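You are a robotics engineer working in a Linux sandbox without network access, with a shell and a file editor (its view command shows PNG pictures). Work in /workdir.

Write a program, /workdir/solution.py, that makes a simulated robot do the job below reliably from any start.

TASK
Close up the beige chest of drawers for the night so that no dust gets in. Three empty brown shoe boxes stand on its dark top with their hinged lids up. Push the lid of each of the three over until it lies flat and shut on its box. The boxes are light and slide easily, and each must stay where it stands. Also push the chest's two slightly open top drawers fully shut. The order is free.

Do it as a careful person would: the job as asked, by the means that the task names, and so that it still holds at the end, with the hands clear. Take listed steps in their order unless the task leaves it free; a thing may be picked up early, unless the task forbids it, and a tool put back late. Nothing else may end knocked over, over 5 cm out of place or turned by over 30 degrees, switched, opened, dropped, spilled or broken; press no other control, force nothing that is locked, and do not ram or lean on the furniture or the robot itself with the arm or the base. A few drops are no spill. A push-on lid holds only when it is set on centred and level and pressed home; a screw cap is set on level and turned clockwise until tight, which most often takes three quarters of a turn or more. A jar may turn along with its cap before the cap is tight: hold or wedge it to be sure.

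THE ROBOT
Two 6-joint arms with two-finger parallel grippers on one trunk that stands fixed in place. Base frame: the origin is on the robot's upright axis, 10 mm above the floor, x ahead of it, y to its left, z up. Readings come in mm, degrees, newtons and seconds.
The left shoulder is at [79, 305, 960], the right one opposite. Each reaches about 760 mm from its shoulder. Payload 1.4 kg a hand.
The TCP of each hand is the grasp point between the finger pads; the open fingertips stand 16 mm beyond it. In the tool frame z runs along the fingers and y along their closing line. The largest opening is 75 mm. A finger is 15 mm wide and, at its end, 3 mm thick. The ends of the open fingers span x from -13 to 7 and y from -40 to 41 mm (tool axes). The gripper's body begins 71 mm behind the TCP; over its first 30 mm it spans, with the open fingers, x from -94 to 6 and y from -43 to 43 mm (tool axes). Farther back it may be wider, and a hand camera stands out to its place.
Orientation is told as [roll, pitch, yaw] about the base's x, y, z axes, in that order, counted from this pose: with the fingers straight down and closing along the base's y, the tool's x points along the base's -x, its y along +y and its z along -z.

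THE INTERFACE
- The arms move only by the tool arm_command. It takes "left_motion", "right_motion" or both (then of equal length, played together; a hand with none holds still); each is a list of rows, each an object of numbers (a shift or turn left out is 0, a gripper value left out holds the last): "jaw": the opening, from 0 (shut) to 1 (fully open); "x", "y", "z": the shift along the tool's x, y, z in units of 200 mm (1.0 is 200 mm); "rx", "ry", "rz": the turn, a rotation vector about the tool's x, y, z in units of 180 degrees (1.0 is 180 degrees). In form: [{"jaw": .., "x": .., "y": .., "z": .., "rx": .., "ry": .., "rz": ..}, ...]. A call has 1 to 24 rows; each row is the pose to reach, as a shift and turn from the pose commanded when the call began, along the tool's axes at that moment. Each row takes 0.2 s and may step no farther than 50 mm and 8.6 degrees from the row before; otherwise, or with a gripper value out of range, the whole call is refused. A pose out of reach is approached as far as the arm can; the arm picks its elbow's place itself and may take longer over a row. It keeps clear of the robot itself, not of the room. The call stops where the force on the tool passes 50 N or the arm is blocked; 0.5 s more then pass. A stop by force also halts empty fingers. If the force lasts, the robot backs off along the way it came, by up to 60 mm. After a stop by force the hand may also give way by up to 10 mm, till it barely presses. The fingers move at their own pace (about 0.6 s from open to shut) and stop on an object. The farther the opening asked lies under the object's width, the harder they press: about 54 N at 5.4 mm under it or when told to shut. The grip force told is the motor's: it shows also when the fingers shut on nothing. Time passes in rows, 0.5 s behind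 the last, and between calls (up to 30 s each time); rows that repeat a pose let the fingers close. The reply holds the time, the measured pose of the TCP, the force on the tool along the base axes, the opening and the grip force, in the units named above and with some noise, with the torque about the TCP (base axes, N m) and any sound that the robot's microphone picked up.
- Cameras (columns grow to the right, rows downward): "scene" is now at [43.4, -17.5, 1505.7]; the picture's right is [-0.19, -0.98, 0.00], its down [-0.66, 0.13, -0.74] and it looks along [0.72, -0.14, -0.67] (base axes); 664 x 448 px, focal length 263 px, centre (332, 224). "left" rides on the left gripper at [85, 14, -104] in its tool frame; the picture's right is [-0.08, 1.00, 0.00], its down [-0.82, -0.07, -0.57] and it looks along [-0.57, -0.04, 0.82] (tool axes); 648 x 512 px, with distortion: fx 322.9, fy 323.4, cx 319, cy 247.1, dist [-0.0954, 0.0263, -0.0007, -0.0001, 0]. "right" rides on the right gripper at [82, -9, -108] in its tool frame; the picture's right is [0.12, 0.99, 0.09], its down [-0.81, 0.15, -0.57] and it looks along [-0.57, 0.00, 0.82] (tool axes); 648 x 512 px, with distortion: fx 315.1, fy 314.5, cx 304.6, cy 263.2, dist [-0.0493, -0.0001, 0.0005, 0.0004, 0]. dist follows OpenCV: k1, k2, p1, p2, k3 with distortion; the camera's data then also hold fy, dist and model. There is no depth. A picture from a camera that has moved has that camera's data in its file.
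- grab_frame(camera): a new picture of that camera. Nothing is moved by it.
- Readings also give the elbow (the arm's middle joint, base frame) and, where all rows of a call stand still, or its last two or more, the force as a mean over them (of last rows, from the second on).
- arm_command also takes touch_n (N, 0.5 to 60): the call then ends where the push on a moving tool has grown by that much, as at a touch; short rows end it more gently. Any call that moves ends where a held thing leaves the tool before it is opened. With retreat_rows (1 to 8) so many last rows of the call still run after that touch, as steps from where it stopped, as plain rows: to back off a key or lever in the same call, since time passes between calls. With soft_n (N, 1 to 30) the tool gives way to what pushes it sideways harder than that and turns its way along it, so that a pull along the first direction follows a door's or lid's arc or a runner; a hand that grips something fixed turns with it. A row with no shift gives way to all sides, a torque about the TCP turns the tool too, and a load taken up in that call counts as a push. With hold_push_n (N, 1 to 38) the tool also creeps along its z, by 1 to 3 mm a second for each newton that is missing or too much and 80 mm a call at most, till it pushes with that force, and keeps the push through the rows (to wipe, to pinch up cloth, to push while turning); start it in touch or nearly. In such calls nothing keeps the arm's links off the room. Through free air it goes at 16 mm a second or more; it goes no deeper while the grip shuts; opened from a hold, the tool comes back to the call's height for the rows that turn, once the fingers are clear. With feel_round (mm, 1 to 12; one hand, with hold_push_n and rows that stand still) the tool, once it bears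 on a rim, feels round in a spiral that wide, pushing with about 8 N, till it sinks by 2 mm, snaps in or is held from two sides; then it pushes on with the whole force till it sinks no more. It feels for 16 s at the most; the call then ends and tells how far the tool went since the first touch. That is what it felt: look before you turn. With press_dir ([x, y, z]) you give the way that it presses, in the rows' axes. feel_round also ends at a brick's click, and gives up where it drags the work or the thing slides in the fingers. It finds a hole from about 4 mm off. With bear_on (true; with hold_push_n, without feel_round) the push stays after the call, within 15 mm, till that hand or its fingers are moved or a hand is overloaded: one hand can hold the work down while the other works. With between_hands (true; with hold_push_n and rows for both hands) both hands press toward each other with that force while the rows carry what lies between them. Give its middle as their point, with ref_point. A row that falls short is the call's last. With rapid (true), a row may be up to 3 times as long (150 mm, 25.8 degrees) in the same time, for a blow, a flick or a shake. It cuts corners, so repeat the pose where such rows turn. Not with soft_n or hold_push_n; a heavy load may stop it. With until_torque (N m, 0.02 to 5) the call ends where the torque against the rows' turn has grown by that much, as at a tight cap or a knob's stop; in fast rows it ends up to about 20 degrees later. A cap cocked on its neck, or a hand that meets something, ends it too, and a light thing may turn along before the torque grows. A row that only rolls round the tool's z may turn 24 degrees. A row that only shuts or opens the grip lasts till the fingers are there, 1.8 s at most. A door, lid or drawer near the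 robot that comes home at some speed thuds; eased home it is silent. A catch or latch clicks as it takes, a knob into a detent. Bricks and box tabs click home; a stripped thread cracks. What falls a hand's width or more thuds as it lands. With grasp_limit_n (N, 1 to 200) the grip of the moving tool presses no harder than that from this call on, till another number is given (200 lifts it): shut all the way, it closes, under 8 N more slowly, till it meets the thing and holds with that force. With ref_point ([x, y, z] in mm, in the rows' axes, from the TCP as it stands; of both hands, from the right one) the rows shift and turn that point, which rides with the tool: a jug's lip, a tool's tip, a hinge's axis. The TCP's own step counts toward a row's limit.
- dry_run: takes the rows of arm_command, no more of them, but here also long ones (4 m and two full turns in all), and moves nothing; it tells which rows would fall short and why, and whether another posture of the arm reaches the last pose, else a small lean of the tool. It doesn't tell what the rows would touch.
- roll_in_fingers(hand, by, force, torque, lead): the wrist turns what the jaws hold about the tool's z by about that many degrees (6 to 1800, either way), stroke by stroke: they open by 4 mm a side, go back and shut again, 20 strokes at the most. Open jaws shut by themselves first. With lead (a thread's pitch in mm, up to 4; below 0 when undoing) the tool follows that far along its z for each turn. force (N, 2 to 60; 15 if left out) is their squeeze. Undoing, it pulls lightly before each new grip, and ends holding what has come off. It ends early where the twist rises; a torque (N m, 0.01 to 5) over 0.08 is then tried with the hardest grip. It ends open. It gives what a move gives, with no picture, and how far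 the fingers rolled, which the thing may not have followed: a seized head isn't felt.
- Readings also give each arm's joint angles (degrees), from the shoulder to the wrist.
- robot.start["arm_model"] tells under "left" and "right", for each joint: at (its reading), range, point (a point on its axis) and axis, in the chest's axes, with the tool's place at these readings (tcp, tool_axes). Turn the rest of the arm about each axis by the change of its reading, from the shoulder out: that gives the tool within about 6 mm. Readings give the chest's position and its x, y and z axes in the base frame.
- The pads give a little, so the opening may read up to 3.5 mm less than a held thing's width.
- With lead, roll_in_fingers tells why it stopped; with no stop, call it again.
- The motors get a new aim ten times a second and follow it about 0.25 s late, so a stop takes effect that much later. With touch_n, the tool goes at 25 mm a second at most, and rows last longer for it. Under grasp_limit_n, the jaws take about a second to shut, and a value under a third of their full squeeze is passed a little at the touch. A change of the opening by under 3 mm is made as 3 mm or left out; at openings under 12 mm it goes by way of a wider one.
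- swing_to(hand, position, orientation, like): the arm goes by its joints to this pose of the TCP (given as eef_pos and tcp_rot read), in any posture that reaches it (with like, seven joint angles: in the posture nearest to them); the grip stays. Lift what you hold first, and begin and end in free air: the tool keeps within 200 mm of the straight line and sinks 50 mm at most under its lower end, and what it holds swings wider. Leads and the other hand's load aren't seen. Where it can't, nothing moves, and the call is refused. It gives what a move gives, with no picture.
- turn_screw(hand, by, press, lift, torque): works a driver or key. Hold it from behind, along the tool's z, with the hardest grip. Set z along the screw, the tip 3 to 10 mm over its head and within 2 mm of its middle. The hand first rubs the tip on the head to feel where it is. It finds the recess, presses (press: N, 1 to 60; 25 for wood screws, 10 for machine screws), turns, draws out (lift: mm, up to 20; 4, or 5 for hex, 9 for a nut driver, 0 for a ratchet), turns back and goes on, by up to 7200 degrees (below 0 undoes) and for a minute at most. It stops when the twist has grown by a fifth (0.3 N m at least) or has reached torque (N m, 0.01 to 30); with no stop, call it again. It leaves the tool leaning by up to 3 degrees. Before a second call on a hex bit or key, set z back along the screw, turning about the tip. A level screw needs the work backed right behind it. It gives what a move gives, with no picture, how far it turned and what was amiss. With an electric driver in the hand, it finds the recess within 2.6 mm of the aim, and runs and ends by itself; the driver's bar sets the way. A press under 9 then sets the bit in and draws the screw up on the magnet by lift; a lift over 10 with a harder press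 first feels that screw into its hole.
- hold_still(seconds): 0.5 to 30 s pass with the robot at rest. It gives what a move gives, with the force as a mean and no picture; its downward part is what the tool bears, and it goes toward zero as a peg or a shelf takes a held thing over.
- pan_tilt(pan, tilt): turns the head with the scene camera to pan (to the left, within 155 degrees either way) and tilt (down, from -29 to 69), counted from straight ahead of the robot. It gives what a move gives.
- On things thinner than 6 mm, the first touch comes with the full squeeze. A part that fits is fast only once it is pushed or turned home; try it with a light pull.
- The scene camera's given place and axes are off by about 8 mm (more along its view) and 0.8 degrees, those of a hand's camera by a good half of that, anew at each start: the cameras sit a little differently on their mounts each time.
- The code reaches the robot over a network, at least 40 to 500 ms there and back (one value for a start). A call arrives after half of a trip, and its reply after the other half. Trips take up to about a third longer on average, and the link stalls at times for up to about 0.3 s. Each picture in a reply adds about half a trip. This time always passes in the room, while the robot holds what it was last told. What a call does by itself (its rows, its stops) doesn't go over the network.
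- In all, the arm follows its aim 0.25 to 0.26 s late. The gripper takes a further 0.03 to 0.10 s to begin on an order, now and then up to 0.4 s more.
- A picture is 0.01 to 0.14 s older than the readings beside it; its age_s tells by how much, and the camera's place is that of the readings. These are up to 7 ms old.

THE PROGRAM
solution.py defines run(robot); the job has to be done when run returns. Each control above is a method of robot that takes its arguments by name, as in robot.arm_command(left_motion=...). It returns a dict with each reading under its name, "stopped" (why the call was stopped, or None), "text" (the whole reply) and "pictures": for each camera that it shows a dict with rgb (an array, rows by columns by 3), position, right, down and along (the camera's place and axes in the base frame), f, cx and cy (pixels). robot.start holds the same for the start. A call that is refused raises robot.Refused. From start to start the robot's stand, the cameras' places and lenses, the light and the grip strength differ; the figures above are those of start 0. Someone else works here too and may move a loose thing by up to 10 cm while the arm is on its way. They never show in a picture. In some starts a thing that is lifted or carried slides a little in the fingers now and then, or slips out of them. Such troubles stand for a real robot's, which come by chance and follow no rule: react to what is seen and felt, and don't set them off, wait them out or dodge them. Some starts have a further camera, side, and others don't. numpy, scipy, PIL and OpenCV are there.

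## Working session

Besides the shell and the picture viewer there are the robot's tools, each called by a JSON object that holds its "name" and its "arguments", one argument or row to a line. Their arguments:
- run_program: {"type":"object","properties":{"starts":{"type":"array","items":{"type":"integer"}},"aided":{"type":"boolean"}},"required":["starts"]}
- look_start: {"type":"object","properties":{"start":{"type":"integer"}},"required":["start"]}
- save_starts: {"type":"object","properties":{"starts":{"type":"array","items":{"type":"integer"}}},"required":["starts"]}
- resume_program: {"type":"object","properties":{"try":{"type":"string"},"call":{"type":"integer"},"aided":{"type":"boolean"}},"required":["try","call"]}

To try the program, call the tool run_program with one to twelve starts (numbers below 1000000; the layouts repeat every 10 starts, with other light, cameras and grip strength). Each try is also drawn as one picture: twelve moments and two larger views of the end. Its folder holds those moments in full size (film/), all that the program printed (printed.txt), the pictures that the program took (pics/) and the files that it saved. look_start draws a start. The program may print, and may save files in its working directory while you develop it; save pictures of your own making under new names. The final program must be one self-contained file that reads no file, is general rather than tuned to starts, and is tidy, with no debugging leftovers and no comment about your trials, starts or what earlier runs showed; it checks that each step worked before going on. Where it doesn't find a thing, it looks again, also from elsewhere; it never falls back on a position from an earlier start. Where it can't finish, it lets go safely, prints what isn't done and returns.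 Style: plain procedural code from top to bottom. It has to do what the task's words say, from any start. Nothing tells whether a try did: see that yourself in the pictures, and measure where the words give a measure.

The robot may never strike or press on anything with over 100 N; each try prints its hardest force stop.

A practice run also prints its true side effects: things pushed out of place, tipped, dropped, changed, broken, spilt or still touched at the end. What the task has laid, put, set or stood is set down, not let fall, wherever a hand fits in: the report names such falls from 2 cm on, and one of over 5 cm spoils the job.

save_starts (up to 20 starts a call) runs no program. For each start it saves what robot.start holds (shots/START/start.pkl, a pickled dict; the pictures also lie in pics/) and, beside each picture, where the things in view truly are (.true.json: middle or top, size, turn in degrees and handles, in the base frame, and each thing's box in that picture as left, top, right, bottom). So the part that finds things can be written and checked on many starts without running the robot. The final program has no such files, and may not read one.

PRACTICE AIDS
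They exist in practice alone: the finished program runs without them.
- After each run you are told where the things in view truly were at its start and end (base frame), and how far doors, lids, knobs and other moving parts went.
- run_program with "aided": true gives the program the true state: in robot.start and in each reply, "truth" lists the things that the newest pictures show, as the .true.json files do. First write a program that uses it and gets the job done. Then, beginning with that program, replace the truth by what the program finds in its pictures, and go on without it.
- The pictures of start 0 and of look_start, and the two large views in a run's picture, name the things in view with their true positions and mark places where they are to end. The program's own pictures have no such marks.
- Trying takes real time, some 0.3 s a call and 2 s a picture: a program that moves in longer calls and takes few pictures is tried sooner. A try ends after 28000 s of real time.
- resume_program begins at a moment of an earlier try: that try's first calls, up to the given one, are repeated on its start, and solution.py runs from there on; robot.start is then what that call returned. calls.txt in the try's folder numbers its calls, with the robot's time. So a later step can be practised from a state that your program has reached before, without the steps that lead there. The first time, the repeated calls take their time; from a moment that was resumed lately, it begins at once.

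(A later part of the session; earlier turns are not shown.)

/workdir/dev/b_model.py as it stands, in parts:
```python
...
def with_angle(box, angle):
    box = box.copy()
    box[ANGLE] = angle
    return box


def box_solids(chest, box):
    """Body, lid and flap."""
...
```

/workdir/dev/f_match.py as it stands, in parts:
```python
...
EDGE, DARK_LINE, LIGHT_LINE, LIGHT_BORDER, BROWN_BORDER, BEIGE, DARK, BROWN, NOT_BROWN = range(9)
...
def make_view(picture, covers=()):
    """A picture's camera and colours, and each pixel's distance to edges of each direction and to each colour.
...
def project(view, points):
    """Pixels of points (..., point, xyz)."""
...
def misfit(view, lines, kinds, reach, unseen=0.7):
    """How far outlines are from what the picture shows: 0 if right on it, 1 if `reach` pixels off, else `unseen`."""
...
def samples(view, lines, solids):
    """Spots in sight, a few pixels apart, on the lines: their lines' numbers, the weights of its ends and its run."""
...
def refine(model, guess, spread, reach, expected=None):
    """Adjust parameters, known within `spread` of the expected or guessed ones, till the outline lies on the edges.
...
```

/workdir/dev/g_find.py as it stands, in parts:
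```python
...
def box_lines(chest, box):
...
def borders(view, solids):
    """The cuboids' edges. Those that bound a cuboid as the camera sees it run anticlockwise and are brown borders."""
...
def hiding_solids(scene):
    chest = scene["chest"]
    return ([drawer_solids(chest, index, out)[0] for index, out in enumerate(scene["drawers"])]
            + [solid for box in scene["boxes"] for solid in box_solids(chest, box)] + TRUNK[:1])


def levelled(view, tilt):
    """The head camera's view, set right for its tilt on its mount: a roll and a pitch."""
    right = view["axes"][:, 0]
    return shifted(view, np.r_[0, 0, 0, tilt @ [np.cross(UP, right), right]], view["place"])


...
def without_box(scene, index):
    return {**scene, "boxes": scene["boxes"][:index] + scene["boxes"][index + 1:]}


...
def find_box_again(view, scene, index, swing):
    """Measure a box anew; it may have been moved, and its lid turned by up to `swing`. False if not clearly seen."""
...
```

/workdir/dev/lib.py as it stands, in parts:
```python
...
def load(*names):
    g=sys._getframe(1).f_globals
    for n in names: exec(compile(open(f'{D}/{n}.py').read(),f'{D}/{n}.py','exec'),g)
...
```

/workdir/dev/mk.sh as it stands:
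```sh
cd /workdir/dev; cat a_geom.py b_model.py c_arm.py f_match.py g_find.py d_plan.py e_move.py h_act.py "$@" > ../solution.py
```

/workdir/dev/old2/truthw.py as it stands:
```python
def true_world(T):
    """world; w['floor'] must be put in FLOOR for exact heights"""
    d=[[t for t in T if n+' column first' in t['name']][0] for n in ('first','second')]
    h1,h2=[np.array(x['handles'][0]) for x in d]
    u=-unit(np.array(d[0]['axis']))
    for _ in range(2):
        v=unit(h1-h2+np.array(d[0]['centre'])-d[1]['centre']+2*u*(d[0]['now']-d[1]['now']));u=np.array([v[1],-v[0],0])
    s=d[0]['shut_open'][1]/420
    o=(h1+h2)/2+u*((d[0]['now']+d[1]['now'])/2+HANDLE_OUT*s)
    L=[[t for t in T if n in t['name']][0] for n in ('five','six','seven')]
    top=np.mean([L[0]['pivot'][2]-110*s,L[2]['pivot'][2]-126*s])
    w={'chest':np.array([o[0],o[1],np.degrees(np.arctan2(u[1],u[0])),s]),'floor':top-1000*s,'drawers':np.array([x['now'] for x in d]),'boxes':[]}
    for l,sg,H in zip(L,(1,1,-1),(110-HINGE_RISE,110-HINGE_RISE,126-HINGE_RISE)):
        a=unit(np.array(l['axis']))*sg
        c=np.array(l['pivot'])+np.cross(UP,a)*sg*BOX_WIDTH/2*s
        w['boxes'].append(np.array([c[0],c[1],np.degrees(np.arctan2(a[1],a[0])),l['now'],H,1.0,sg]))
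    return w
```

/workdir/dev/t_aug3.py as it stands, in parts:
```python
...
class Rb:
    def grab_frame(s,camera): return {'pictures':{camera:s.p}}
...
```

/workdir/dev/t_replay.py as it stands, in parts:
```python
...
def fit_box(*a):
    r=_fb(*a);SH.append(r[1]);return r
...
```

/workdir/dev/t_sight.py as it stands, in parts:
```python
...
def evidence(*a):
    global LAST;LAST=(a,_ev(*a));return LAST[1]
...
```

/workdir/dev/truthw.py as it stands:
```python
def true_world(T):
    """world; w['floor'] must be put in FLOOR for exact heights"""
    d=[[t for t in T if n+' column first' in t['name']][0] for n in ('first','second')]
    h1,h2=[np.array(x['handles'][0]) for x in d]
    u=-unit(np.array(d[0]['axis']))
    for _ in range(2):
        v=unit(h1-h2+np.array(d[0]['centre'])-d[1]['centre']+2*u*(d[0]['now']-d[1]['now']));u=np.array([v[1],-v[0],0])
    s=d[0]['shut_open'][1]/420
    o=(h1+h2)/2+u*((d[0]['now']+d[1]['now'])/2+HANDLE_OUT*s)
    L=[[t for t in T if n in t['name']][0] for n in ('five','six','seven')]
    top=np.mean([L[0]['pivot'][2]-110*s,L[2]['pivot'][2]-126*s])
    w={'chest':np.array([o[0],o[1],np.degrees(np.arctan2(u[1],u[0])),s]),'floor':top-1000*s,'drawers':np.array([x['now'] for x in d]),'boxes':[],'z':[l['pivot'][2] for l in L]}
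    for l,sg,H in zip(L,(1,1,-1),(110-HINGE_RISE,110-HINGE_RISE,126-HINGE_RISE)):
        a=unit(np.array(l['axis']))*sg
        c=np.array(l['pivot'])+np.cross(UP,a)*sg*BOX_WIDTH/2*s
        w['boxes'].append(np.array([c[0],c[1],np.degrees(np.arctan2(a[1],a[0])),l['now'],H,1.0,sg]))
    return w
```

```bash
cd /workdir && python dev/brief2.py '036*' '034*'; awk '/^tip_lid 0/,/^= tip_lid 0/' runs/036_start4777/trace.txt | sed 's/  */ /g'; awk '/^tip_lid 2/,/^= tip_lid 2/' runs/036_start4666/trace.txt | sed 's/  */ /g'; grep look runs/036_start4888/trace.txt | sed 's/  */ /g'
```

```text
## 034_start2010
tip_lid 0 0 l 85°(0,0,0) S95[-27,9,0] S98 74°(1,-14,-1) 65°(-4,3,-3) 53°(-5,11,-4) 41°(-3,11,-4) 17°(-3,12,-4) 17°(-1,17,-4) 
tip_lid 1 0 r 90°(0,0,0) S97[3,0,-4] S97 90°(0,1,0) 81°(-1,4,-1) 65°(-1,3,-1) 52°(-2,4,-2) 38°(-2,4,-2) 17°(-2,4,-2) 16°(-1,9,-2) 
tip_lid 2 0 r 93°(0,0,0) S92[-2,0,-5] S100 93°(1,0,0) 79°(2,-1,1) 64°(2,-2,1) 50°(0,-1,1) 37°(-2,-3,1) 16°(-1,-2,1) 15°(0,0,2) 
press_lid 0 0 l 17°(-1,17,-4) -0°(-1,17,-4) 
press_lid 1 0 r 16°(-1,9,-2) -0°(-1,9,-2) 
press_lid 2 0 r 15°(0,0,2) -0°(1,0,2) -0°(2,1,2) 
## 034_start26
tip_lid 0 0 l 87°(0,0,0) S95[-9,7,-4] S99 87°(0,1,0) 77°(-1,-7,-1) 63°(-6,-2,-3) 56°(-5,14,-5) 34°(-6,0,-2) 20°(-5,2,-2) 20°(-5,6,-3) 
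tip_lid 1 0 l 86°(0,0,0) S92[-3,-8,-2] S94 76°(0,-9,0) 69°(-4,18,-5) 47°(-2,-2,-2) 37°(-3,-5,-2) 37°(-1,-4,-3) 18°(-1,-2,-3) 18°(2,1,-3) 
tip_lid 2 0 r 80°(0,0,0) S95[25,-2,-15] S100 63°(-2,-7,2) 52°(-2,3,2) 38°(0,6,2) 37°(1,12,4) 18°(-4,16,4) 18°(-1,17,4) 
press_lid 0 0 l 20°(-5,6,-3) -0°(-4,6,-3) 
press_lid 1 0 l 18°(2,1,-3) -0°(2,1,-3) 
press_lid 2 0 l 18°(-1,17,4) -0°(0,17,4) 
## 034_start3222
tip_lid 0 0 l 97°(0,0,0) S97[7,-6,-1] S98 97°(-1,2,0) 83°(-2,12,-2) 66°(0,6,-2) 51°(0,3,-2) 38°(-2,4,-2)^2 38°(-2,4,-2) 16°(-2,4,-2) 16°(-2,8,-3) 
tip_lid 1 0 l 85°(0,0,0) S97[7,-9,-3] S98 85°(-1,4,-1) 73°(-2,-7,-1) 60°(-3,-4,0) 48°(-6,0,-1) 40°(-7,7,-2) 19°(-4,8,-2) 19°(0,10,-2) 
tip_lid 2 0 l 93°(0,0,0) S94[5,-10,-2] S95 93°(1,-9,-2) 79°(-2,-8,2) 69°(-4,12,4) 53°(1,9,3) 41°(0,7,2)^4 40°(0,9,2) 18°(0,12,3) 18°(0,16,3) 
press_lid 0 0 l 16°(-2,8,-3) -0°(-2,8,-3) 
press_lid 1 0 l 19°(0,10,-2) -0°(3,10,-2) 
press_lid 2 0 l 18°(0,16,3) -0°(0,16,3) 
## 034_start3777
tip_lid 0 0 r 92°(0,0,0) S94[0,3,-4] S93 92°(0,-6,1) 81°(-1,-3,-2) 68°(-4,11,-4) 54°(1,8,-2) 40°(1,7,-2) 39°(2,9,-2) 19°(2,11,-2) 19°(2,13,-3) 
tip_lid 1 0 r 91°(0,0,0) S96[-2,-1,-2] S92 91°(0,-2,1) 78°(-2,-8,-1) 68°(-2,13,-4) 52°(-2,7,-2) 38°(1,6,-2) 17°(-1,10,-2) 17°(2,12,-2) 
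tip_lid 2 0 r 80°(0,0,0) S91[-3,-8,0] S98 80°(0,-2,-1) 70°(-4,6,3) 54°(-1,5,3) 40°(-2,6,4) 38°(0,8,4) 17°(-1,11,5) 17°(2,13,5) 
press_lid 0 0 r 19°(2,13,-3) -0°(2,13,-3) 
press_lid 1 0 r 17°(2,12,-2) -0°(2,12,-2) 
press_lid 2 0 r 17°(2,13,5) -0°(2,13,5) 
## 034_start41
tip_lid 0 0 l 97°(0,0,0) S97[11,6,-3] S98 97°(0,-2,0) 82°(-2,-7,-2)^9 67°(-21,-8,-6) wNone 54°(-23,-7,-8) 32°(-23,-7,-8) 31°(-23,-7,-8) 14°(-23,-7,-8) 14°(-22,-6,-8) 
tip_lid 1 0 l 96°(0,0,0) S96[12,-8,-3] S99 96°(0,1,0) 79°(-8,-3,-3) 62°(-14,-4,-2) 52°(-18,5,-4) 38°(-18,6,-4) 36°(-18,6,-4) 18°(-18,6,-4) 
tip_lid 2 0 l 88°(0,0,0) S93[12,-6,-7] S94 88°(0,-6,-1) 76°(-2,-18,1) 62°(-2,-15,1)^5 45°(-6,-12,2) 34°(-5,-10,2)^3 34°(-6,-12,2) 17°(-6,-12,2) 
press_lid 0 0 l 14°(-22,-6,-8) -0°(-22,-6,-8) 
press_lid 1 0 l 18°(-18,6,-4) -0°(-18,6,-4) 
press_lid 2 0 l 17°(-6,-12,2) -0°(-6,-12,2) 
press_lid 2 1 l -0°(-6,-12,2) 
## 034_start48
tip_lid 0 0 l 86°(0,0,0) S96[-4,12,3] S98 75°(0,-9,-1) 73°(-7,21,-5) 47°(-4,-6,1) 41°(-6,3,-1) 40°(-6,3,-1) 19°(-7,9,-2) 19°(-4,16,-2) 19°(-3,16,-2) 
tip_lid 1 0 l 96°(0,0,0) S95[-8,-3,4] S98 96°(0,6,-1) 78°(-3,-2,-1) 63°(-2,-1,-1) 49°(-5,-1,-1) 41°(-6,3,-2) 40°(-6,3,-2) 20°(-9,10,-3) 20°(-4,12,-3) 20°(-3,11,-3) 
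tip_lid 2 0 r 100°(0,0,0) S96[14,4,-14] S97 100°(0,-3,-1) 83°(-2,4,3) 58°(-2,-16,-2) 50°(-7,1,1) 36°(-9,-1,3) 36°(-8,0,3) 18°(-8,3,4) 18°(-6,6,5) 
press_lid 0 0 l 19°(-3,16,-2) -0°(-3,16,-2) 
press_lid 1 0 l 20°(-3,11,-3) -0°(-3,11,-3) 
press_lid 2 0 r 18°(-6,6,5) -0°(-6,6,5) 
## 036_start4666
tip_lid 0 0 l 87°(0,0,0) S98[0,4,-2] S98 87°(1,2,-1) 80°(0,2,-1) 65°(-1,3,-1) 50°(0,3,-1) 38°(1,4,-1)^3 38°(1,4,-1) 15°(1,4,-1) 15°(0,8,-2) 15°(1,8,-2) 
tip_lid 1 0 l 86°(0,0,0) S94[3,-8,-1] S95 85°(1,3,-1) 81°(2,8,-2) 66°(-2,8,-3) 51°(-2,6,-3) 38°(-2,4,-3) 17°(-2,5,-3) 17°(0,7,-3) 
tip_lid 2 0 r 80°(0,0,0) S96[10,0,-14] S100 79°(0,1,0) 68°(-2,10,2) 45°(0,-4,-1) 38°(0,-4,-1) 18°(0,-3,-1) 17°(7,-2,-2) 
press_lid 0 0 l 15°(1,8,-2) -0°(1,8,-2) -0°(-4,4,-2) -0°(-1,6,-2) 
press_lid 1 0 l 17°(0,7,-3) -0°(0,7,-3) 
press_lid 2 0 l 17°(7,-2,-2) -0°(11,3,-1) -0°(10,2,-1) 
## 036_start4777
tip_lid 0 0 r 92°(0,0,0) S93[4,-15,-11] S89 92°(0,1,0) 75°(-1,-9,-2) 64°(-2,-1,-4) 50°(-2,0,-4) 39°(-3,3,-4) 16°(-2,3,-4) 15°(-2,4,-4) 15°(-83,9,-4) 14°(-126,22,-6)^6 
tip_lid 1 0 r 91°(0,0,0) S93[0,-23,-9] S99 90°(0,4,-1) 80°(0,4,-1) 66°(-1,7,-1) 51°(1,6,-1) 38°(0,2,-1) 16°(0,2,-1) 16°(2,2,-1) 
tip_lid 2 0 r 80°(0,0,0) S92[-5,-23,-8] S98 80°(1,-9,-2) 63°(-2,-21,0) 45°(-2,-18,1) 34°(-3,-17,1) 32°(-3,-17,1) 16°(-3,-17,1) 15°(-2,-14,1) 
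press_lid 0 0 r 10°(-119,23,-6) -0°(-116,24,-6) -0°(-117,23,-6) 
press_lid 1 0 r 16°(2,2,-1) -0°(2,2,-1) 
press_lid 2 0 r 15°(-2,-14,1) -0°(-2,-14,1) 
## 036_start4888
tip_lid 0 0 l 86°(0,0,0) S98[-18,18,5] S100 81°(0,0,0) 63°(0,0,0) 50°(0,0,0) 39°(0,0,0) 38°(0,0,0) 15°(0,0,0) 14°(3,2,-1) 13°(3,2,-1) 
tip_lid 1 0 l 96°(0,0,0) S95[-18,1,6] S98 95°(0,0,0) 80°(0,0,0) 65°(0,0,0) 51°(0,0,0) 38°(0,0,0) 19°(0,0,0) 19°(2,-1,0) 18°(2,-1,0) 
tip_lid 2 0 r 100°(0,0,0) S96[23,12,-3] S99 78°(1,-1,0) 62°(1,-1,0) 49°(1,-1,0) 36°(1,-1,0) 15°(1,-1,0) 14°(4,-1,0) 
press_lid 0 0 l 13°(3,2,-1) -0°(3,2,-1) 
press_lid 1 0 r 18°(2,-1,0) -0°(2,-1,0) 
press_lid 2 0 r 14°(4,-1,0) -0°(4,-1,0) 
press_lid 0 1 l -0°(3,2,-1) 
press_lid 0 2 l -0°(3,2,-1) 
tip_lid 0 0 t 94 near [0. 0.] yaw 0.0 lid 91.8 up 0
 mv near [0. 0.] yaw 0.0 lid 91.8 up 0 gap 0.0 F [-0.6 -1.5 -3.6] lag [ 0.9 1. -6.3] [ 52. -10. 0. 75. 59. 141. 29.]
 mv near [0. 0.] yaw 0.0 lid 91.8 up 0 gap 65.8 F [ 0.5 -2.2 -4.7] lag [ 1.4 1.6 -2.7] [ 52. -10. 0. 74. 59. 141. 30.]
 sight True [223. 92.9] err [ 3.6 -14.7 -10.6 1.1 0.8 -0.6] moved [ 2.1 -14.3 -12.7]
 mv near [0. 0.] yaw 0.0 lid 91.8 up 0 gap 65.8 F [0. 1.9 2.4] lag [ 0.8 2.2 -1.4] [ 50. -16. 0. 98. 7. 144. 1.]
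 sight True [100. 89.2] err [ 6. -16.4 -2.9 1.3 1.7 1.2] moved [2. 3.7 5.2]
 watch [-0. 0.3] [-0.1 92.7] [111. 96.3] aside 2.6 | true near [0. 0.] yaw 0.0 lid 91.8 up 0
 mv near [0. 0.] yaw 0.0 lid 91.8 up 0 gap 36.8 F [-4. -2.5 -4.2] lag [-2.7 -0.9 -3.1] [ 41. -10. 0. 96. 1. 137. -0.]
 mv near [0. 0.] yaw 0.0 lid 91.8 up 0 gap 21.8 F [-2.5 -1. -1.3] lag [-2.4 -1.1 -2.6] [ 38. -6. 0. 93. 1. 134. -0.]
 mv near [-0.1 1. ] yaw 0.0 lid 91.8 up 0 gap 7.6 F [-2.6 -1.8 -2.1] lag [-2.1 -1.5 -1.4] [ 38. -6. 0. 93. 1. 134. -6.]
 mv near [-0.8 -8.8] yaw -2.3 lid 74.8 up 0 gap 6.2 F [ 0.8 -0.1 1.6] lag [-1.2 -2.4 -0.1] [ 42. -1. 0. 91. -2. 138. -19.]
 watch [-1. -9.] [-2.6 75.5] [106. 99.6] aside -1.1 | true near [-0.8 -8.8] yaw -2.3 lid 74.8 up 0
 mv near [-2. -0.9] yaw -3.5 lid 64.2 up 0 gap 6.2 F [-2.4 -3. -3. ] lag [-0.2 -3.9 0.5] [ 46. 4. 0. 89. -4. 140. -31.]
 watch [-2. 0.1] [-3.9 64.9] [82. 97.8] aside -0.2 | true near [-2. -0.9] yaw -3.5 lid 64.2 up 0
 mv near [-2.1 0.1] yaw -3.5 lid 49.5 up 0 gap 6.2 F [-1.7 -3.1 -1.7] lag [-0.4 -3.8 -0.3] [ 48. 8. 0. 88. -6. 141. -45.]
 watch [-2. 1.1] [-4. 50.3] [69. 99.2] aside -2.3 | true near [-2.1 0.1] yaw -3.5 lid 49.5 up 0
 mv near [-3. 2.6] yaw -4.0 lid 38.6 up 0 gap 6.2 F [-1.6 -2.5 -1.2] lag [-1.4 -2.7 3.8] [ 50. 11. 0. 88. -9. 141. -56.]
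 watch [-1.1 2. ] [-4.2 39.3] [68. 97.4] aside 1.4 | true near [-3. 2.6] yaw -4.0 lid 38.6 up 0
 mv near [-3. 2.6] yaw -4.0 lid 38.6 up 0 gap 16.1 F [-1.9 -3.6 -3.7] lag [-1.2 -1.3 1.8] [ 50. 15. 0. 82. -4. 144. -50.]
 mv near [-2.1 2.7] yaw -4.0 lid 16.4 up 0 gap 16.1 F [ 0.3 -0.9 2.4] lag [ 0.2 -2.8 10. ] [ 51. 20. 0. 89. -17. 146. -74.]
 mv near [-2.1 3.7] yaw -4.0 lid 15.3 up 0 gap 65.8 F [ 1. 1.2 -0.1] lag [-0.2 -0.6 7.6] [ 51. 18. 0. 86. -14. 146. -75.]
 mv near [-82.7 9. ] yaw -4.0 lid 15.2 up 1 gap 65.8 F [2.7 3.2 3.4] lag [ 2.4 -0.3 5.9] [ 61. 11. 0. 94. -13. 156. -73.]
 watch [-70.6 8.1] [-3.5 15.7] [33. 80.9] aside -19.1 | true near [-82.7 9. ] yaw -4.0 lid 15.2 up 1
 mv near [-125.8 21.8] yaw -6.4 lid 13.5 up 6 gap 65.9 F [1.6 3.5 3.3] lag [1.5 2.1 2.8] [ 72. 10. 0. 98. -13. 166. -70.]
= tip_lid 0 right near [-125.8 21.8] yaw -6.4 lid 13.5 up 6
tip_lid 2 0 t 160 near [0. 0.] yaw 0.0 lid 79.9 up 0
 mv near [0. 0.] yaw 0.0 lid 79.9 up 0 gap 0.0 F [ 0. -5.4 -3.4] lag [ 0. -4.1 -1.5] [ 70. 4. 0. 84. 36. 143. 39.]
 mv near [0. 0.] yaw 0.0 lid 79.9 up 0 gap 65.7 F [ 0.2 -0.7 0.8] lag [ 0.4 -2.7 0.6] [ 70. 4. 0. 84. 36. 143. 39.]
 sight True [213. 95.7] err [ 10. -0.3 -13.8 -10.1 1.3 1.4] moved [ 7. -14.8 -22. ]
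 mv near [0. 0.] yaw 0.0 lid 79.9 up 0 gap 65.7 F [-1.1 -0.2 1.9] lag [-2.6 -3. 7.5] [ 69. 7. 0. 111. -56. 153. -5.]
 sight True [130. 99.7] err [ 9.4 9.4 -19.1 -9.1 0.7 -1. ] moved [ 0.5 3. -2.4]
 watch [0.1 0.2] [ 0.1 80. ] [77. 93.6] aside -3.8 | true near [0. 0.] yaw 0.0 lid 79.9 up 0
 mv near [0. 0.] yaw 0.0 lid 79.9 up 0 gap 36.9 F [-3.1 -3.5 -1.9] lag [-3.7 -2.3 2.9] [ 61. 11. 0. 103. -44. 144. 3.]
 mv near [0. 0.] yaw 0.0 lid 79.9 up 0 gap 21.9 F [-3.4 -3.8 -1.4] lag [-3.6 -0.7 2.7] [ 58. 14. 0. 99. -41. 141. 4.]
 mv near [-0.1 1. ] yaw 0.0 lid 78.8 up 0 gap 7.8 F [-1.2 1.1 0.7] lag [-2.2 1.2 2.1] [ 58. 14. 0. 99. -41. 142. 11.]
 mv near [-1.8 9.9] yaw 1.7 lid 67.5 up 0 gap 7.8 F [2.5 4.6 0.5] lag [ 0.3 5.1 -1.8] [ 55. 11. 0. 107. -43. 142. 28.]
 watch [-2.8 10.3] [ 1.6 68. ] [66. 95.8] aside -3.0 | true near [-1.8 9.9] yaw 1.7 lid 67.5 up 0
 mv near [ 0.2 -3.7] yaw -1.1 lid 45.1 up 0 gap 7.5 F [ 2.2 4.7 -1.1] lag [ 1.6 3.9 -6.8] [ 52. 8. 0. 113. -42. 142. 47.]
 watch [ 0.9 -4. ] [-1.4 45.6] [64. 95.9] aside -9.0 | true near [ 0.2 -3.7] yaw -1.1 lid 45.1 up 0
 mv near [ 0.2 -3.7] yaw -1.1 lid 38.2 up 0 gap 7.5 F [4.8 7.6 1. ] lag [ 0.9 3.1 -3.8] [ 51. 6. 0. 118. -43. 141. 61.]
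 watch [ 0.7 -3. ] [-1.3 38.7] [76. 97.6] aside 3.4 | true near [ 0.2 -3.7] yaw -1.1 lid 38.0 up 0
 mv near [ 0.2 -3.7] yaw -1.1 lid 38.0 up 0 gap 15.6 F [2.2 2.3 0.8] lag [ 1.4 1.5 -2. ] [ 51. 6. 0. 118. -46. 142. 52.]
 mv near [ 0. -2.8] yaw -1.1 lid 17.8 up 0 gap 15.6 F [-0.8 1. 3.7] lag [-1.6 0. 9.2] [ 49. 7. 0. 128. -51. 141. 80.]
 mv near [ 6.9 -2.2] yaw -1.7 lid 17.1 up 0 gap 66.0 F [-0.4 -0.4 -1.2] lag [ 0.2 -1. 9.3] [ 49. 5. 0. 125. -48. 141. 81.]
 mv near [ 6.9 -2.2] yaw -1.7 lid 17.0 up 0 gap 66.3 F [2.9 2.4 1.2] lag [ 2.1 1.5 -3.6] [ 60. -6. 0. 137. -47. 152. 78.]
 watch [ 8.1 -1.8] [-1.9 17.4] [71. 89.1] aside -13.3 | true near [ 6.9 -2.2] yaw -1.7 lid 17.0 up 0
= tip_lid 2 right near [ 6.9 -2.2] yaw -1.7 lid 17.0 up 0
 look (array([58. , 58.1]), array([ 86.5, 96.6, 100.6])) true (array([56.8, 56.8]), array([ 86. , 96. , 100.1]))
 look (array([-0.9, 58.1]), array([ 86.4, 96.6, 100.5])) true (array([-0. , 56.8]), array([ 86. , 96. , 100.1]))
 look (array([-0.9, -0.6]), array([ 86.4, 96.7, 100.5])) true (array([-0., -0.]), array([ 86. , 96. , 100.1]))
 look (array([-0.9, -0.6]), array([ 13.7, 96.7, 100.6])) true (array([-0., -0.]), array([ 13.4, 96. , 100.1]))
 look (array([-0.9, -0.5]), array([ 13.7, 18.8, 100.4])) true (array([-0., -0.]), array([ 13.4, 18.5, 100.1]))
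 look (array([-0.8, -0.5]), array([13.7, 18.8, 14.8])) true (array([-0., -0.]), array([13.4, 18.5, 14.1]))
 look (array([-0.9, -0.7]), array([ 3.6, 18.9, 14.8])) true (array([-0., -0.]), array([-0. , 18.5, 14.1]))
 look (array([-0.8, -0.6]), array([ 3.6, 1. , 14.9])) true (array([-0., -0.]), array([-0. , -0. , 14.1]))
 look (array([-1. , -0.6]), array([3.6, 1. , 0.3])) true (array([-0., -0.]), array([-0., -0., -0.]))
 look (array([-0.8, -0.7]), array([3.6, 1. , 0.3])) true (array([-0., -0.]), array([-0., -0., -0.]))
 look (array([-0.9, -0.6]), array([3.7, 1.1, 0.3])) true (array([-0., -0.]), array([-0., -0., -0.]))
```

```bash
cd /workdir && sed -n 28,58p runs/036_start4777/calls.txt | tr '\n' ';'; cat > solution.py <<'E'
def run(robot):
    robot.grab_frame(camera="right")
    robot.grab_frame(camera="scene")
    print({k:v for k,v in robot.start.items() if k.startswith('right')})
E
```

```text
28 89.9 s arm_command;29 92.0 s arm_command;30 93.0 s arm_command;31 94.1 s swing_to;32 94.5 s grab_frame;33 102.2 s arm_command;34 104.2 s arm_command;35 106.2 s arm_command;36 106.5 s grab_frame;37 110.9 s arm_command;38 111.2 s grab_frame;39 113.1 s grab_frame;40 116.2 s arm_command;41 117.9 s arm_command;42 119.9 s arm_command;43 121.6 s arm_command;44 122.1 s grab_frame;45 124.4 s arm_command;46 124.8 s grab_frame;47 126.8 s arm_command;48 127.2 s grab_frame;49 129.3 s arm_command;50 129.7 s grab_frame;51 131.7 s arm_command;52 134.3 s arm_command;53 136.0 s arm_command;54 138.5 s arm_command;55 138.9 s grab_frame;56 141.6 s arm_command;57 147.9 s arm_command;58 153.7 s arm_command;
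```

{"name": "resume_program", "arguments": {
  "try": "036_start4777",
  "call": 53,
  "aided": true
}}

```text
start 4777: the program ran to its end; ended at 137 s after 2 calls; force stops 0; side effects: open box is still touched; picture: runs/037_start4777/film.png
truly, at the start (base frame, mm): size thirty-five praia box lid middle [594.0, -130.0, 1263.0], turned to 91.8 degrees (shut 0.0, open 165.0); size thirty-seven praia box lid middle [583.0, -514.0, 1277.0], turned to 80.1 degrees (shut 0.0, open 165.0); size thirty-six praia box lid middle [600.0, -424.0, 1263.0], turned to 91.1 degrees (shut 0.0, open 165.0); insole chest second column first drawer middle [579.0, -568.0, 854.0], slid to 61.5 (shut 0.0, open 431.0); insole chest first column first drawer middle [593.0, -68.0, 854.0], slid to 61.5 (shut 0.0, open 431.0); shoe box middle [576.0, -592.0, 1091.0], turned -5.0 degrees; shoe box middle [594.0, -323.0, 1083.0], turned -176.0 degrees; insole middle [560.0, -445.0, 797.0], turned 179.0 degrees; insole middle [557.0, -568.0, 797.0], turned 179.0 degrees; insole middle [574.0, 55.0, 797.0], turned 180.0 degrees; shoe box middle [601.0, -27.0, 1083.0], turned 176.0 degrees
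truly, at the end (base frame, mm): size thirty-five praia box lid middle [608.0, -19.0, 1169.0], turned to 15.3 degrees (shut 0.0, open 165.0); size thirty-seven praia box lid middle [583.0, -514.0, 1277.0], turned to 80.1 degrees (shut 0.0, open 165.0); size thirty-six praia box lid middle [600.0, -424.0, 1263.0], turned to 91.1 degrees (shut 0.0, open 165.0); insole chest second column first drawer middle [641.0, -570.0, 854.0], slid to -0.0 (shut 0.0, open 431.0); insole chest first column first drawer middle [654.0, -70.0, 854.0], slid to -0.0 (shut 0.0, open 431.0); shoe box middle [605.0, -35.0, 1083.0], turned 172.0 degrees; shoe box middle [594.0, -323.0, 1083.0], turned -176.0 degrees; lid middle [853.0, -24.0, 1243.0], turned -116.0 degrees; water bottle middle [853.0, -24.0, 1137.0], turned -116.0 degrees; insole middle [632.0, -69.0, 797.0], turned 177.0 degrees; insole middle [629.0, -192.0, 797.0], turned 177.0 degrees
truly, parts that move: size thirty-five praia box lid turns from 0 (shut) to 165 (open) degrees: 91.8 at the start, 15.3 to 91.8 on the way, 15.3 at the end; size thirty-seven praia box lid turns from 0 (shut) to 165 (open) degrees: 80.1 at the start, 80.1 to 80.1 on the way, 80.1 at the end; size thirty-six praia box lid turns from 0 (shut) to 165 (open) degrees: 91.1 at the start, 91.1 to 91.1 on the way, 91.1 at the end; insole chest second column first drawer slides from 0 (shut) to 431 (open) mm: 61.5 at the start, -0 to 61.5 on the way, -0 at the end; insole chest first column first drawer slides from 0 (shut) to 431 (open) mm: 61.5 at the start, -0 to 61.5 on the way, -0 at the end; insole chest first column second drawer slides from 0 (shut) to 431 (open) mm: 0 at the start, 0 to 0 on the way, 0 at the end; insole chest second column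 second drawer slides from 0 (shut) to 431 (open) mm: 0 at the start, 0 to 0 on the way, 0 at the end
{'right_eef_pos': [492.2, -21.8, 1197.0], 'right_tcp_rot': [-89.9, -15.3, 85.0], 'right_contact_force': [1.1, 0.6, 0.6], 'right_wrist_torque': [0.01, 0.05, -0.02], 'right_finger_gap': 65.8, 'right_gripper_force': 0.0, 'right_joint angles': [51.1, 18.5, 0.0, 85.6, -14.0, 146.0, -74.7], 'right_elbow': [125.2, -218.9, 1210.0], "right joints allow a turn about the tool's z of": [190.0, -40.0]}
```

```bash
cd /workdir && ls runs/037_start4777/pics | tail -6; python - <<'E'
from PIL import Image
import glob,numpy as np
f=sorted(glob.glob('runs/037_start4777/pics/*right.png'))[-1]
a=np.array(Image.open(f).convert('RGB'))/255.
a=Image.fromarray((a**0.5*255).astype('uint8')).resize((1166,922),Image.BICUBIC)
g=sorted(glob.glob('runs/037_start4777/pics/*scene.png'))[-1]
b=np.array(Image.open(g).convert('RGB').crop((90,150,300,370)))/255.
b=Image.fromarray((b**0.6*255).astype('uint8')).resize((840,880),Image.BICUBIC)
S=Image.new('RGB',(2006,922));S.paste(a,(0,0));S.paste(b,(1166,0));S.save('dev/sheet_c.png')
E
```

```text
073_right.json
073_right.png
074_scene.json
074_scene.png
```

View /workdir/dev/sheet_c.png

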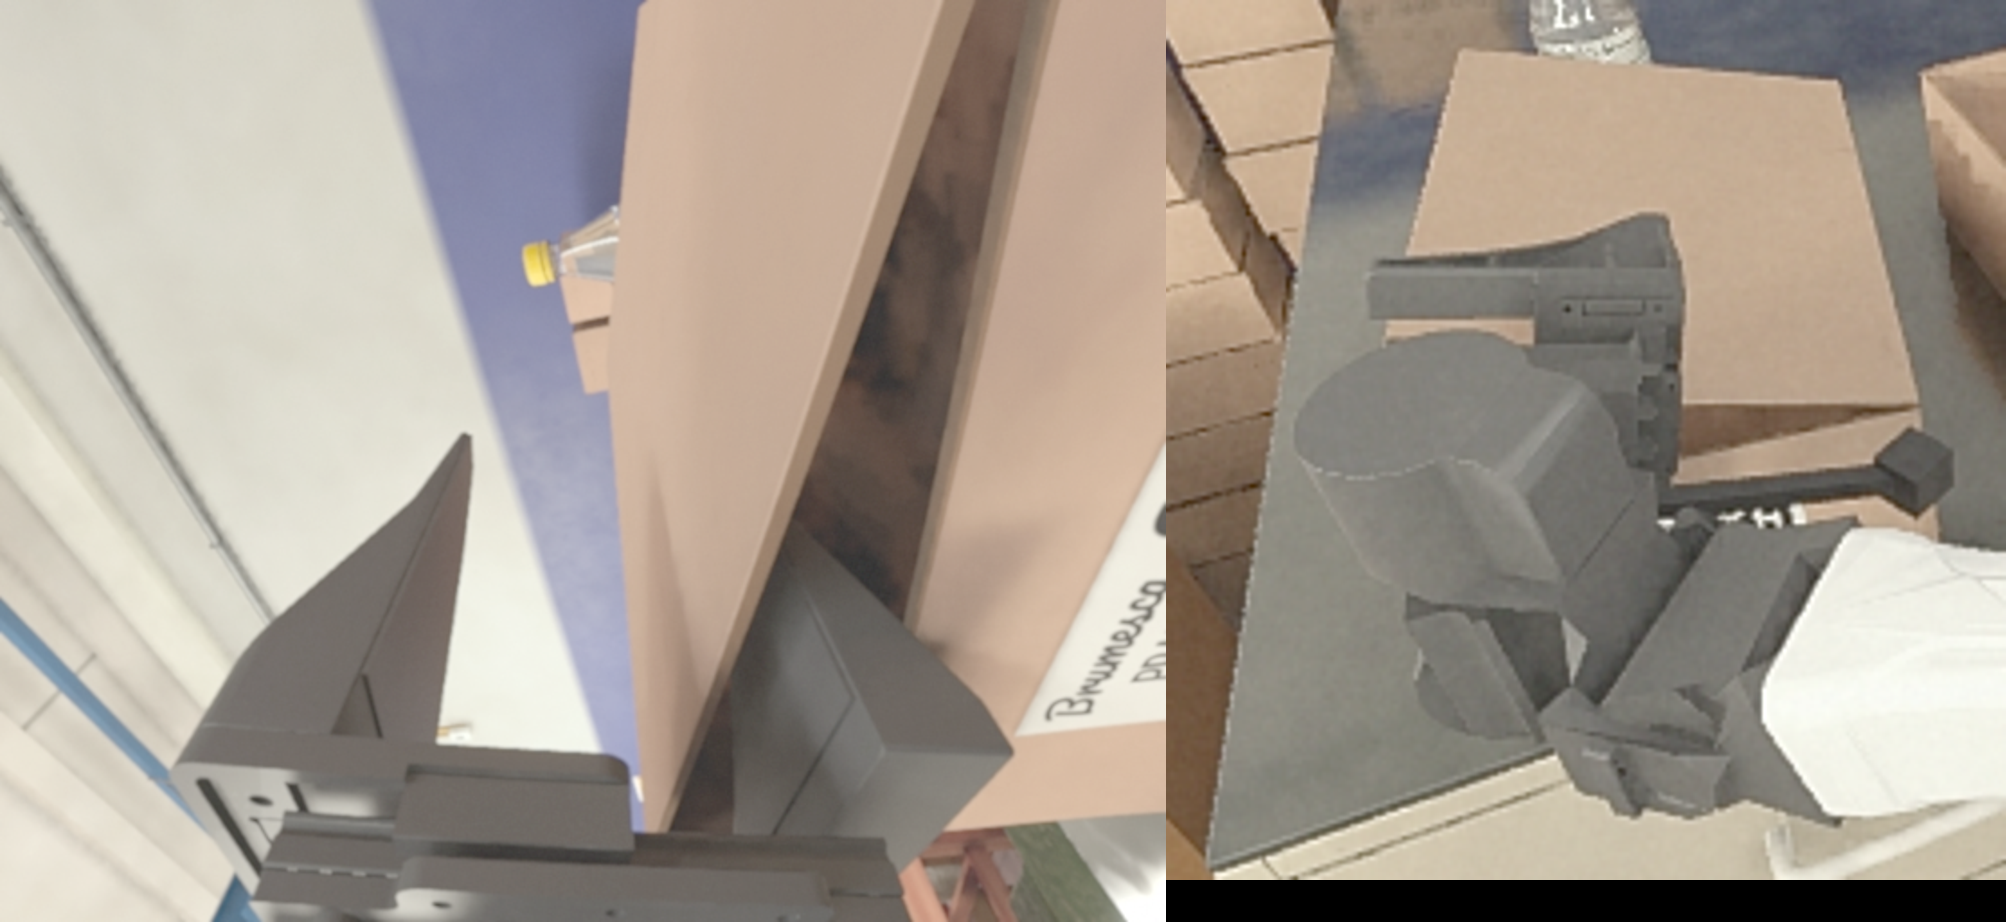

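```bash
cd /workdir/dev && sh mk.sh truthw.py && cp ../solution.py sol_t.py && cat > t_flat.py <<'E'
import pickle,sys,copy
from sol_t import *
from PIL import Image
np.set_printoptions(precision=2,suppress=True,linewidth=200)
L=pickle.load(open('/workdir/runs/036_start4888/log.pkl','rb'))
e=[x for x in L if x['tag']=='look'][-1]
sc=e['args'];w=true_world(e['truth'])
print(sc['chest'],w['chest'],w['floor'],sc['tilt'])
for a,b in zip(sc['boxes'],w['boxes']): print(a,b)
view=levelled(make_view(e['pic']),sc['tilt'])
K=7
ims=[]
for ang in (None,sc['boxes'][0][3],0):
    im=cv2.resize(e['pic']['rgb'],None,fx=K,fy=K,interpolation=cv2.INTER_CUBIC)
    box=sc['boxes'][0]
    if ang is not None:
        box,sh=fit_box(view,sc['chest'],[with_angle(box,ang)],hiding_solids(without_box(sc,0)),(15,15,4,0,0,0,0))
        lines,kinds=box_lines(sc['chest'],box)
        sol=hiding_solids(without_box(sc,0))+box_solids(sc['chest'],box)
        print(box,sh,evidence(view,lines,kinds,sol))
        lines=lines[kinds<BEIGE]
        which,wt,run=samples(view,lines,sol)
        for p in project(view,(lines[which]*wt).sum(1)): cv2.circle(im,tuple(((p+.5)*K).astype(int).tolist()),2,(0,255,0),-1)
    c=project(view,box_solids(sc['chest'],sc['boxes'][0])[0][0][None])[0].astype(int)
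    ims.append(im[(c[1]-60)*K:(c[1]+55)*K,(c[0]-50)*K:(c[0]+50)*K])
Image.fromarray(np.hstack(ims)).save('sheet_d.png')
E
python t_flat.py
```

```text
[499.91   2.8   -0.83   0.96] [491.98  -6.42  -0.87   0.95] 7.561904761904884 [-0.7  -0.48]
[672.8  280.51  -1.92   3.63 109.08   1.     1.  ] [664.81 267.16  -2.29  -0.   108.     1.     1.  ]
[670.08   8.53  -7.81   0.99 108.77   1.     1.  ] [661.4    0.43  -7.48  -0.   108.     1.     1.  ]
[ 666.06 -261.07    0.58    0.3   124.94    1.     -1.  ] [ 652.95 -264.23    0.57   -0.    124.      1.     -1.  ]
[672.85 280.51  -1.94   3.63 109.08   1.     1.  ] 0.9823008849557522 (np.int64(101), np.float64(0.9823008849557522))
[673.39 280.86  -2.02   0.   109.08   1.     1.  ] 0.953405017921147 (np.int64(80), np.float64(0.953405017921147))
```

View /workdir/dev/sheet_d.png

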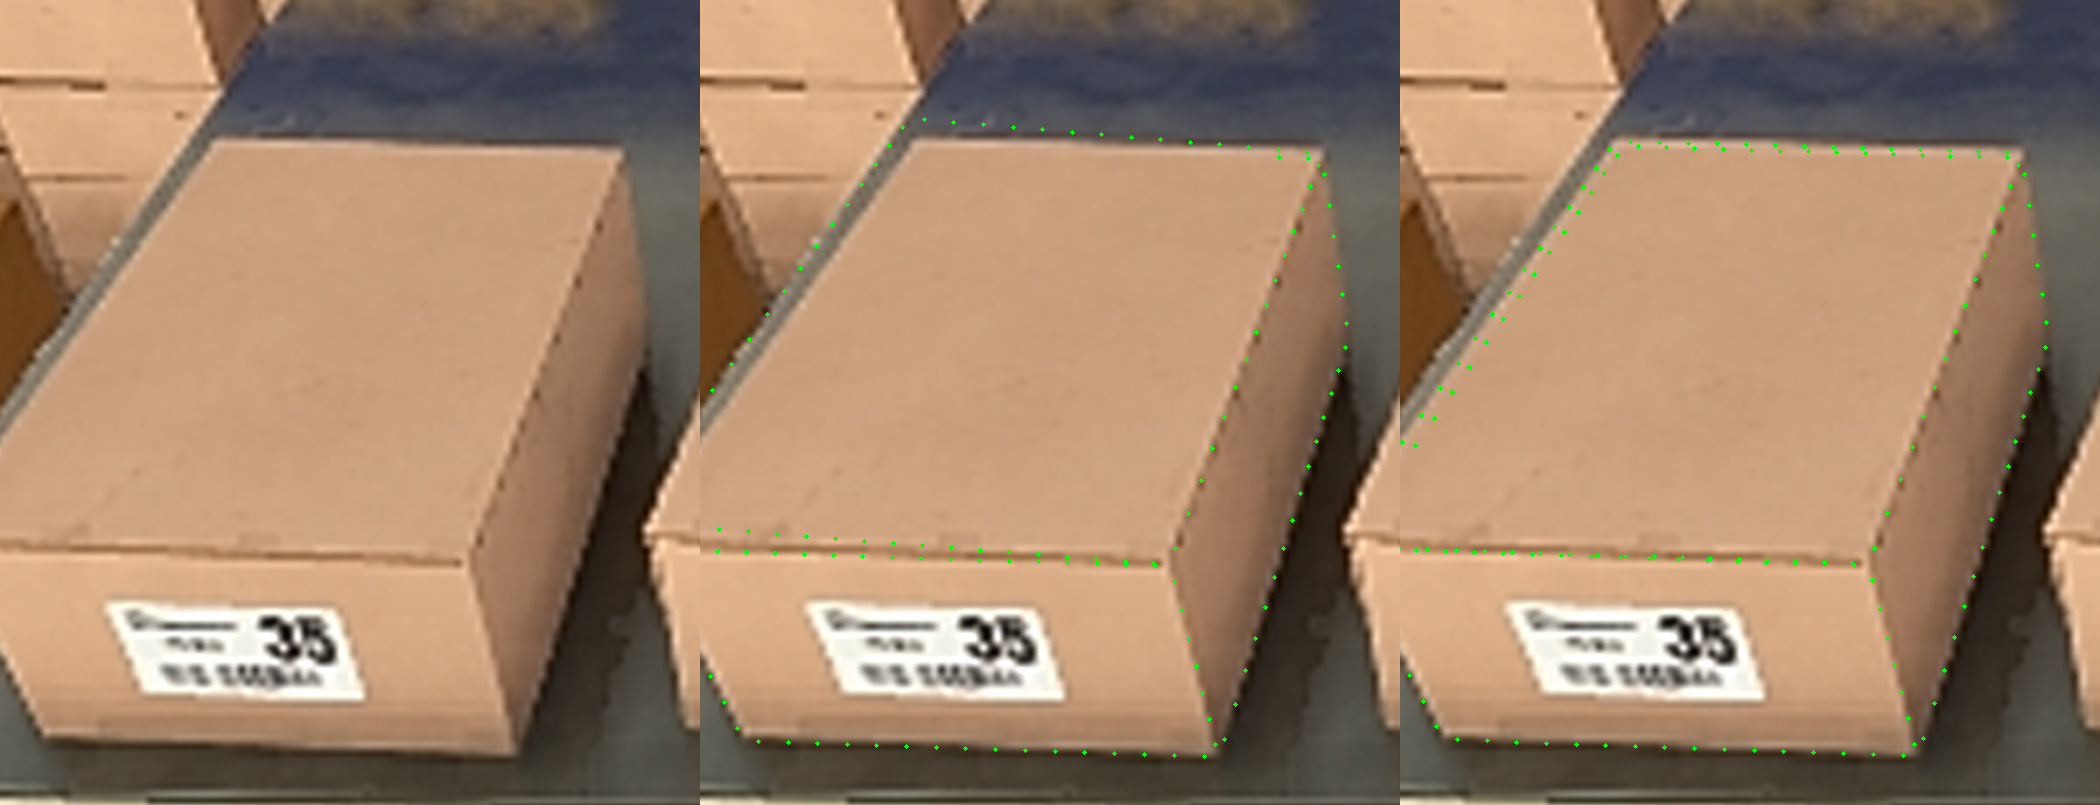

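```bash
cd /workdir/dev && cat > t_flat2.py <<'E'
import pickle,sys,copy,glob
from sol_t import *
from multiprocessing import Pool
np.set_printoptions(precision=2,suppress=True,linewidth=200)
def f(p):
    out=[]
    try: L=pickle.load(open(p,'rb'))
    except Exception: return out
    seen=set()
    for e in [x for x in L if x.get('tag')=='look']:
        sc=e.get('args')
        if not isinstance(sc,dict) or 'tilt' not in sc or len(sc['tilt'])!=2: continue
        try: w=true_world(e['truth'])
        except Exception: continue
        view=None
        for i in range(3):
            t=w['boxes'][i][3]
            if t>12 or (i,round(t)) in seen: continue
            seen.add((i,round(t)))
            view=view or levelled(make_view(e['pic']),sc['tilt'])
            s=copy.deepcopy(sc)
            if not find_box_again(view,s,i,100 if sc['boxes'][i][3]>40 else 40): continue
            b=s['boxes'][i]
            angs=np.arange(0,max(b[3],0)+4.1,0.5)
            m=misfit(view,*box_lines(s['chest'],np.array([with_angle(b,a) for a in angs])),2.5)
            m2=[float(misfit(view,*box_lines(s['chest'],x),2.5)) for x in (b,with_angle(b,0))]
            out.append((p.split('/')[-2],i,round(t,1),round(b[3],1),angs[m.argmin()],np.round(m2,3)))
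    return out
if __name__=='__main__':
    R=sum(Pool(6).map(f,sorted(glob.glob('/workdir/runs/0[23]*/log.pkl'))),[])
    print(len(R),'found',np.percentile([r[3] for r in R if r[2]<.5],[0,5,50,95,100]),'scan',np.percentile([r[4] for r in R if r[2]<.5],[0,5,50,95,100]))
    for r in R:
        if r[2]>.5 or r[3]>1.5 or r[4]>1.5: print(*r)
E
python t_flat2.py
```

```text
113 found [-1.1 -0.3  0.5  1.4  3.6] scan [0.  0.  0.5 1.5 3. ]
028_start44 2 -0.0 1.6 1.5 [0.34 0.36]
033_start3222 2 -0.0 1.4 2.0 [0.37 0.4 ]
034_start41 2 -0.0 2.3 1.5 [0.34 0.37]
036_start4777 0 9.5 10.0 10.0 [0.31 0.4 ]
036_start4888 0 -0.0 3.6 3.0 [0.32 0.34]
```

```bash
cd /workdir/dev && python - <<'E'
s=open('t_flat2.py').read()
a=s.index("            angs=np.arange");b=s.index("    return out\nif")
s=s[:a]+'''            sol=hiding_solids(without_box(s,i))
            c=refine(lambda x:(view,*borders(view,box_solids(s['chest'],x)[1:2]),sol),b,[0,0,0,3,0,0,0],5)
            out.append((p.split('/')[-2],i,round(t,1),round(b[3],1),round(c[3],1)))
'''+s[b:]
s=s.replace("t>12","t>40").replace("if r[2]>.5 or r[3]>1.5 or r[4]>1.5","if abs(r[3]-r[2])>1.5 or abs(r[4]-r[2])>1.5")
open('t_flat3.py','w').write(s)
E
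python t_flat3.py
```

```text
225 found [-1.1 -0.3  0.5  1.4  3.6] scan [-0.7  -0.4   0.6   1.34  1.7 ]
028_start44 2 -0.0 1.6 1.0
031_start3222 0 28.6 29.0 30.4
031_start3222 2 -0.0 1.4 1.6
031_start3999 2 32.8 33.3 34.4
034_start41 2 -0.0 2.3 1.7
036_start4888 0 -0.0 3.6 0.3
036_start4888 1 -0.0 1.0 1.6
```

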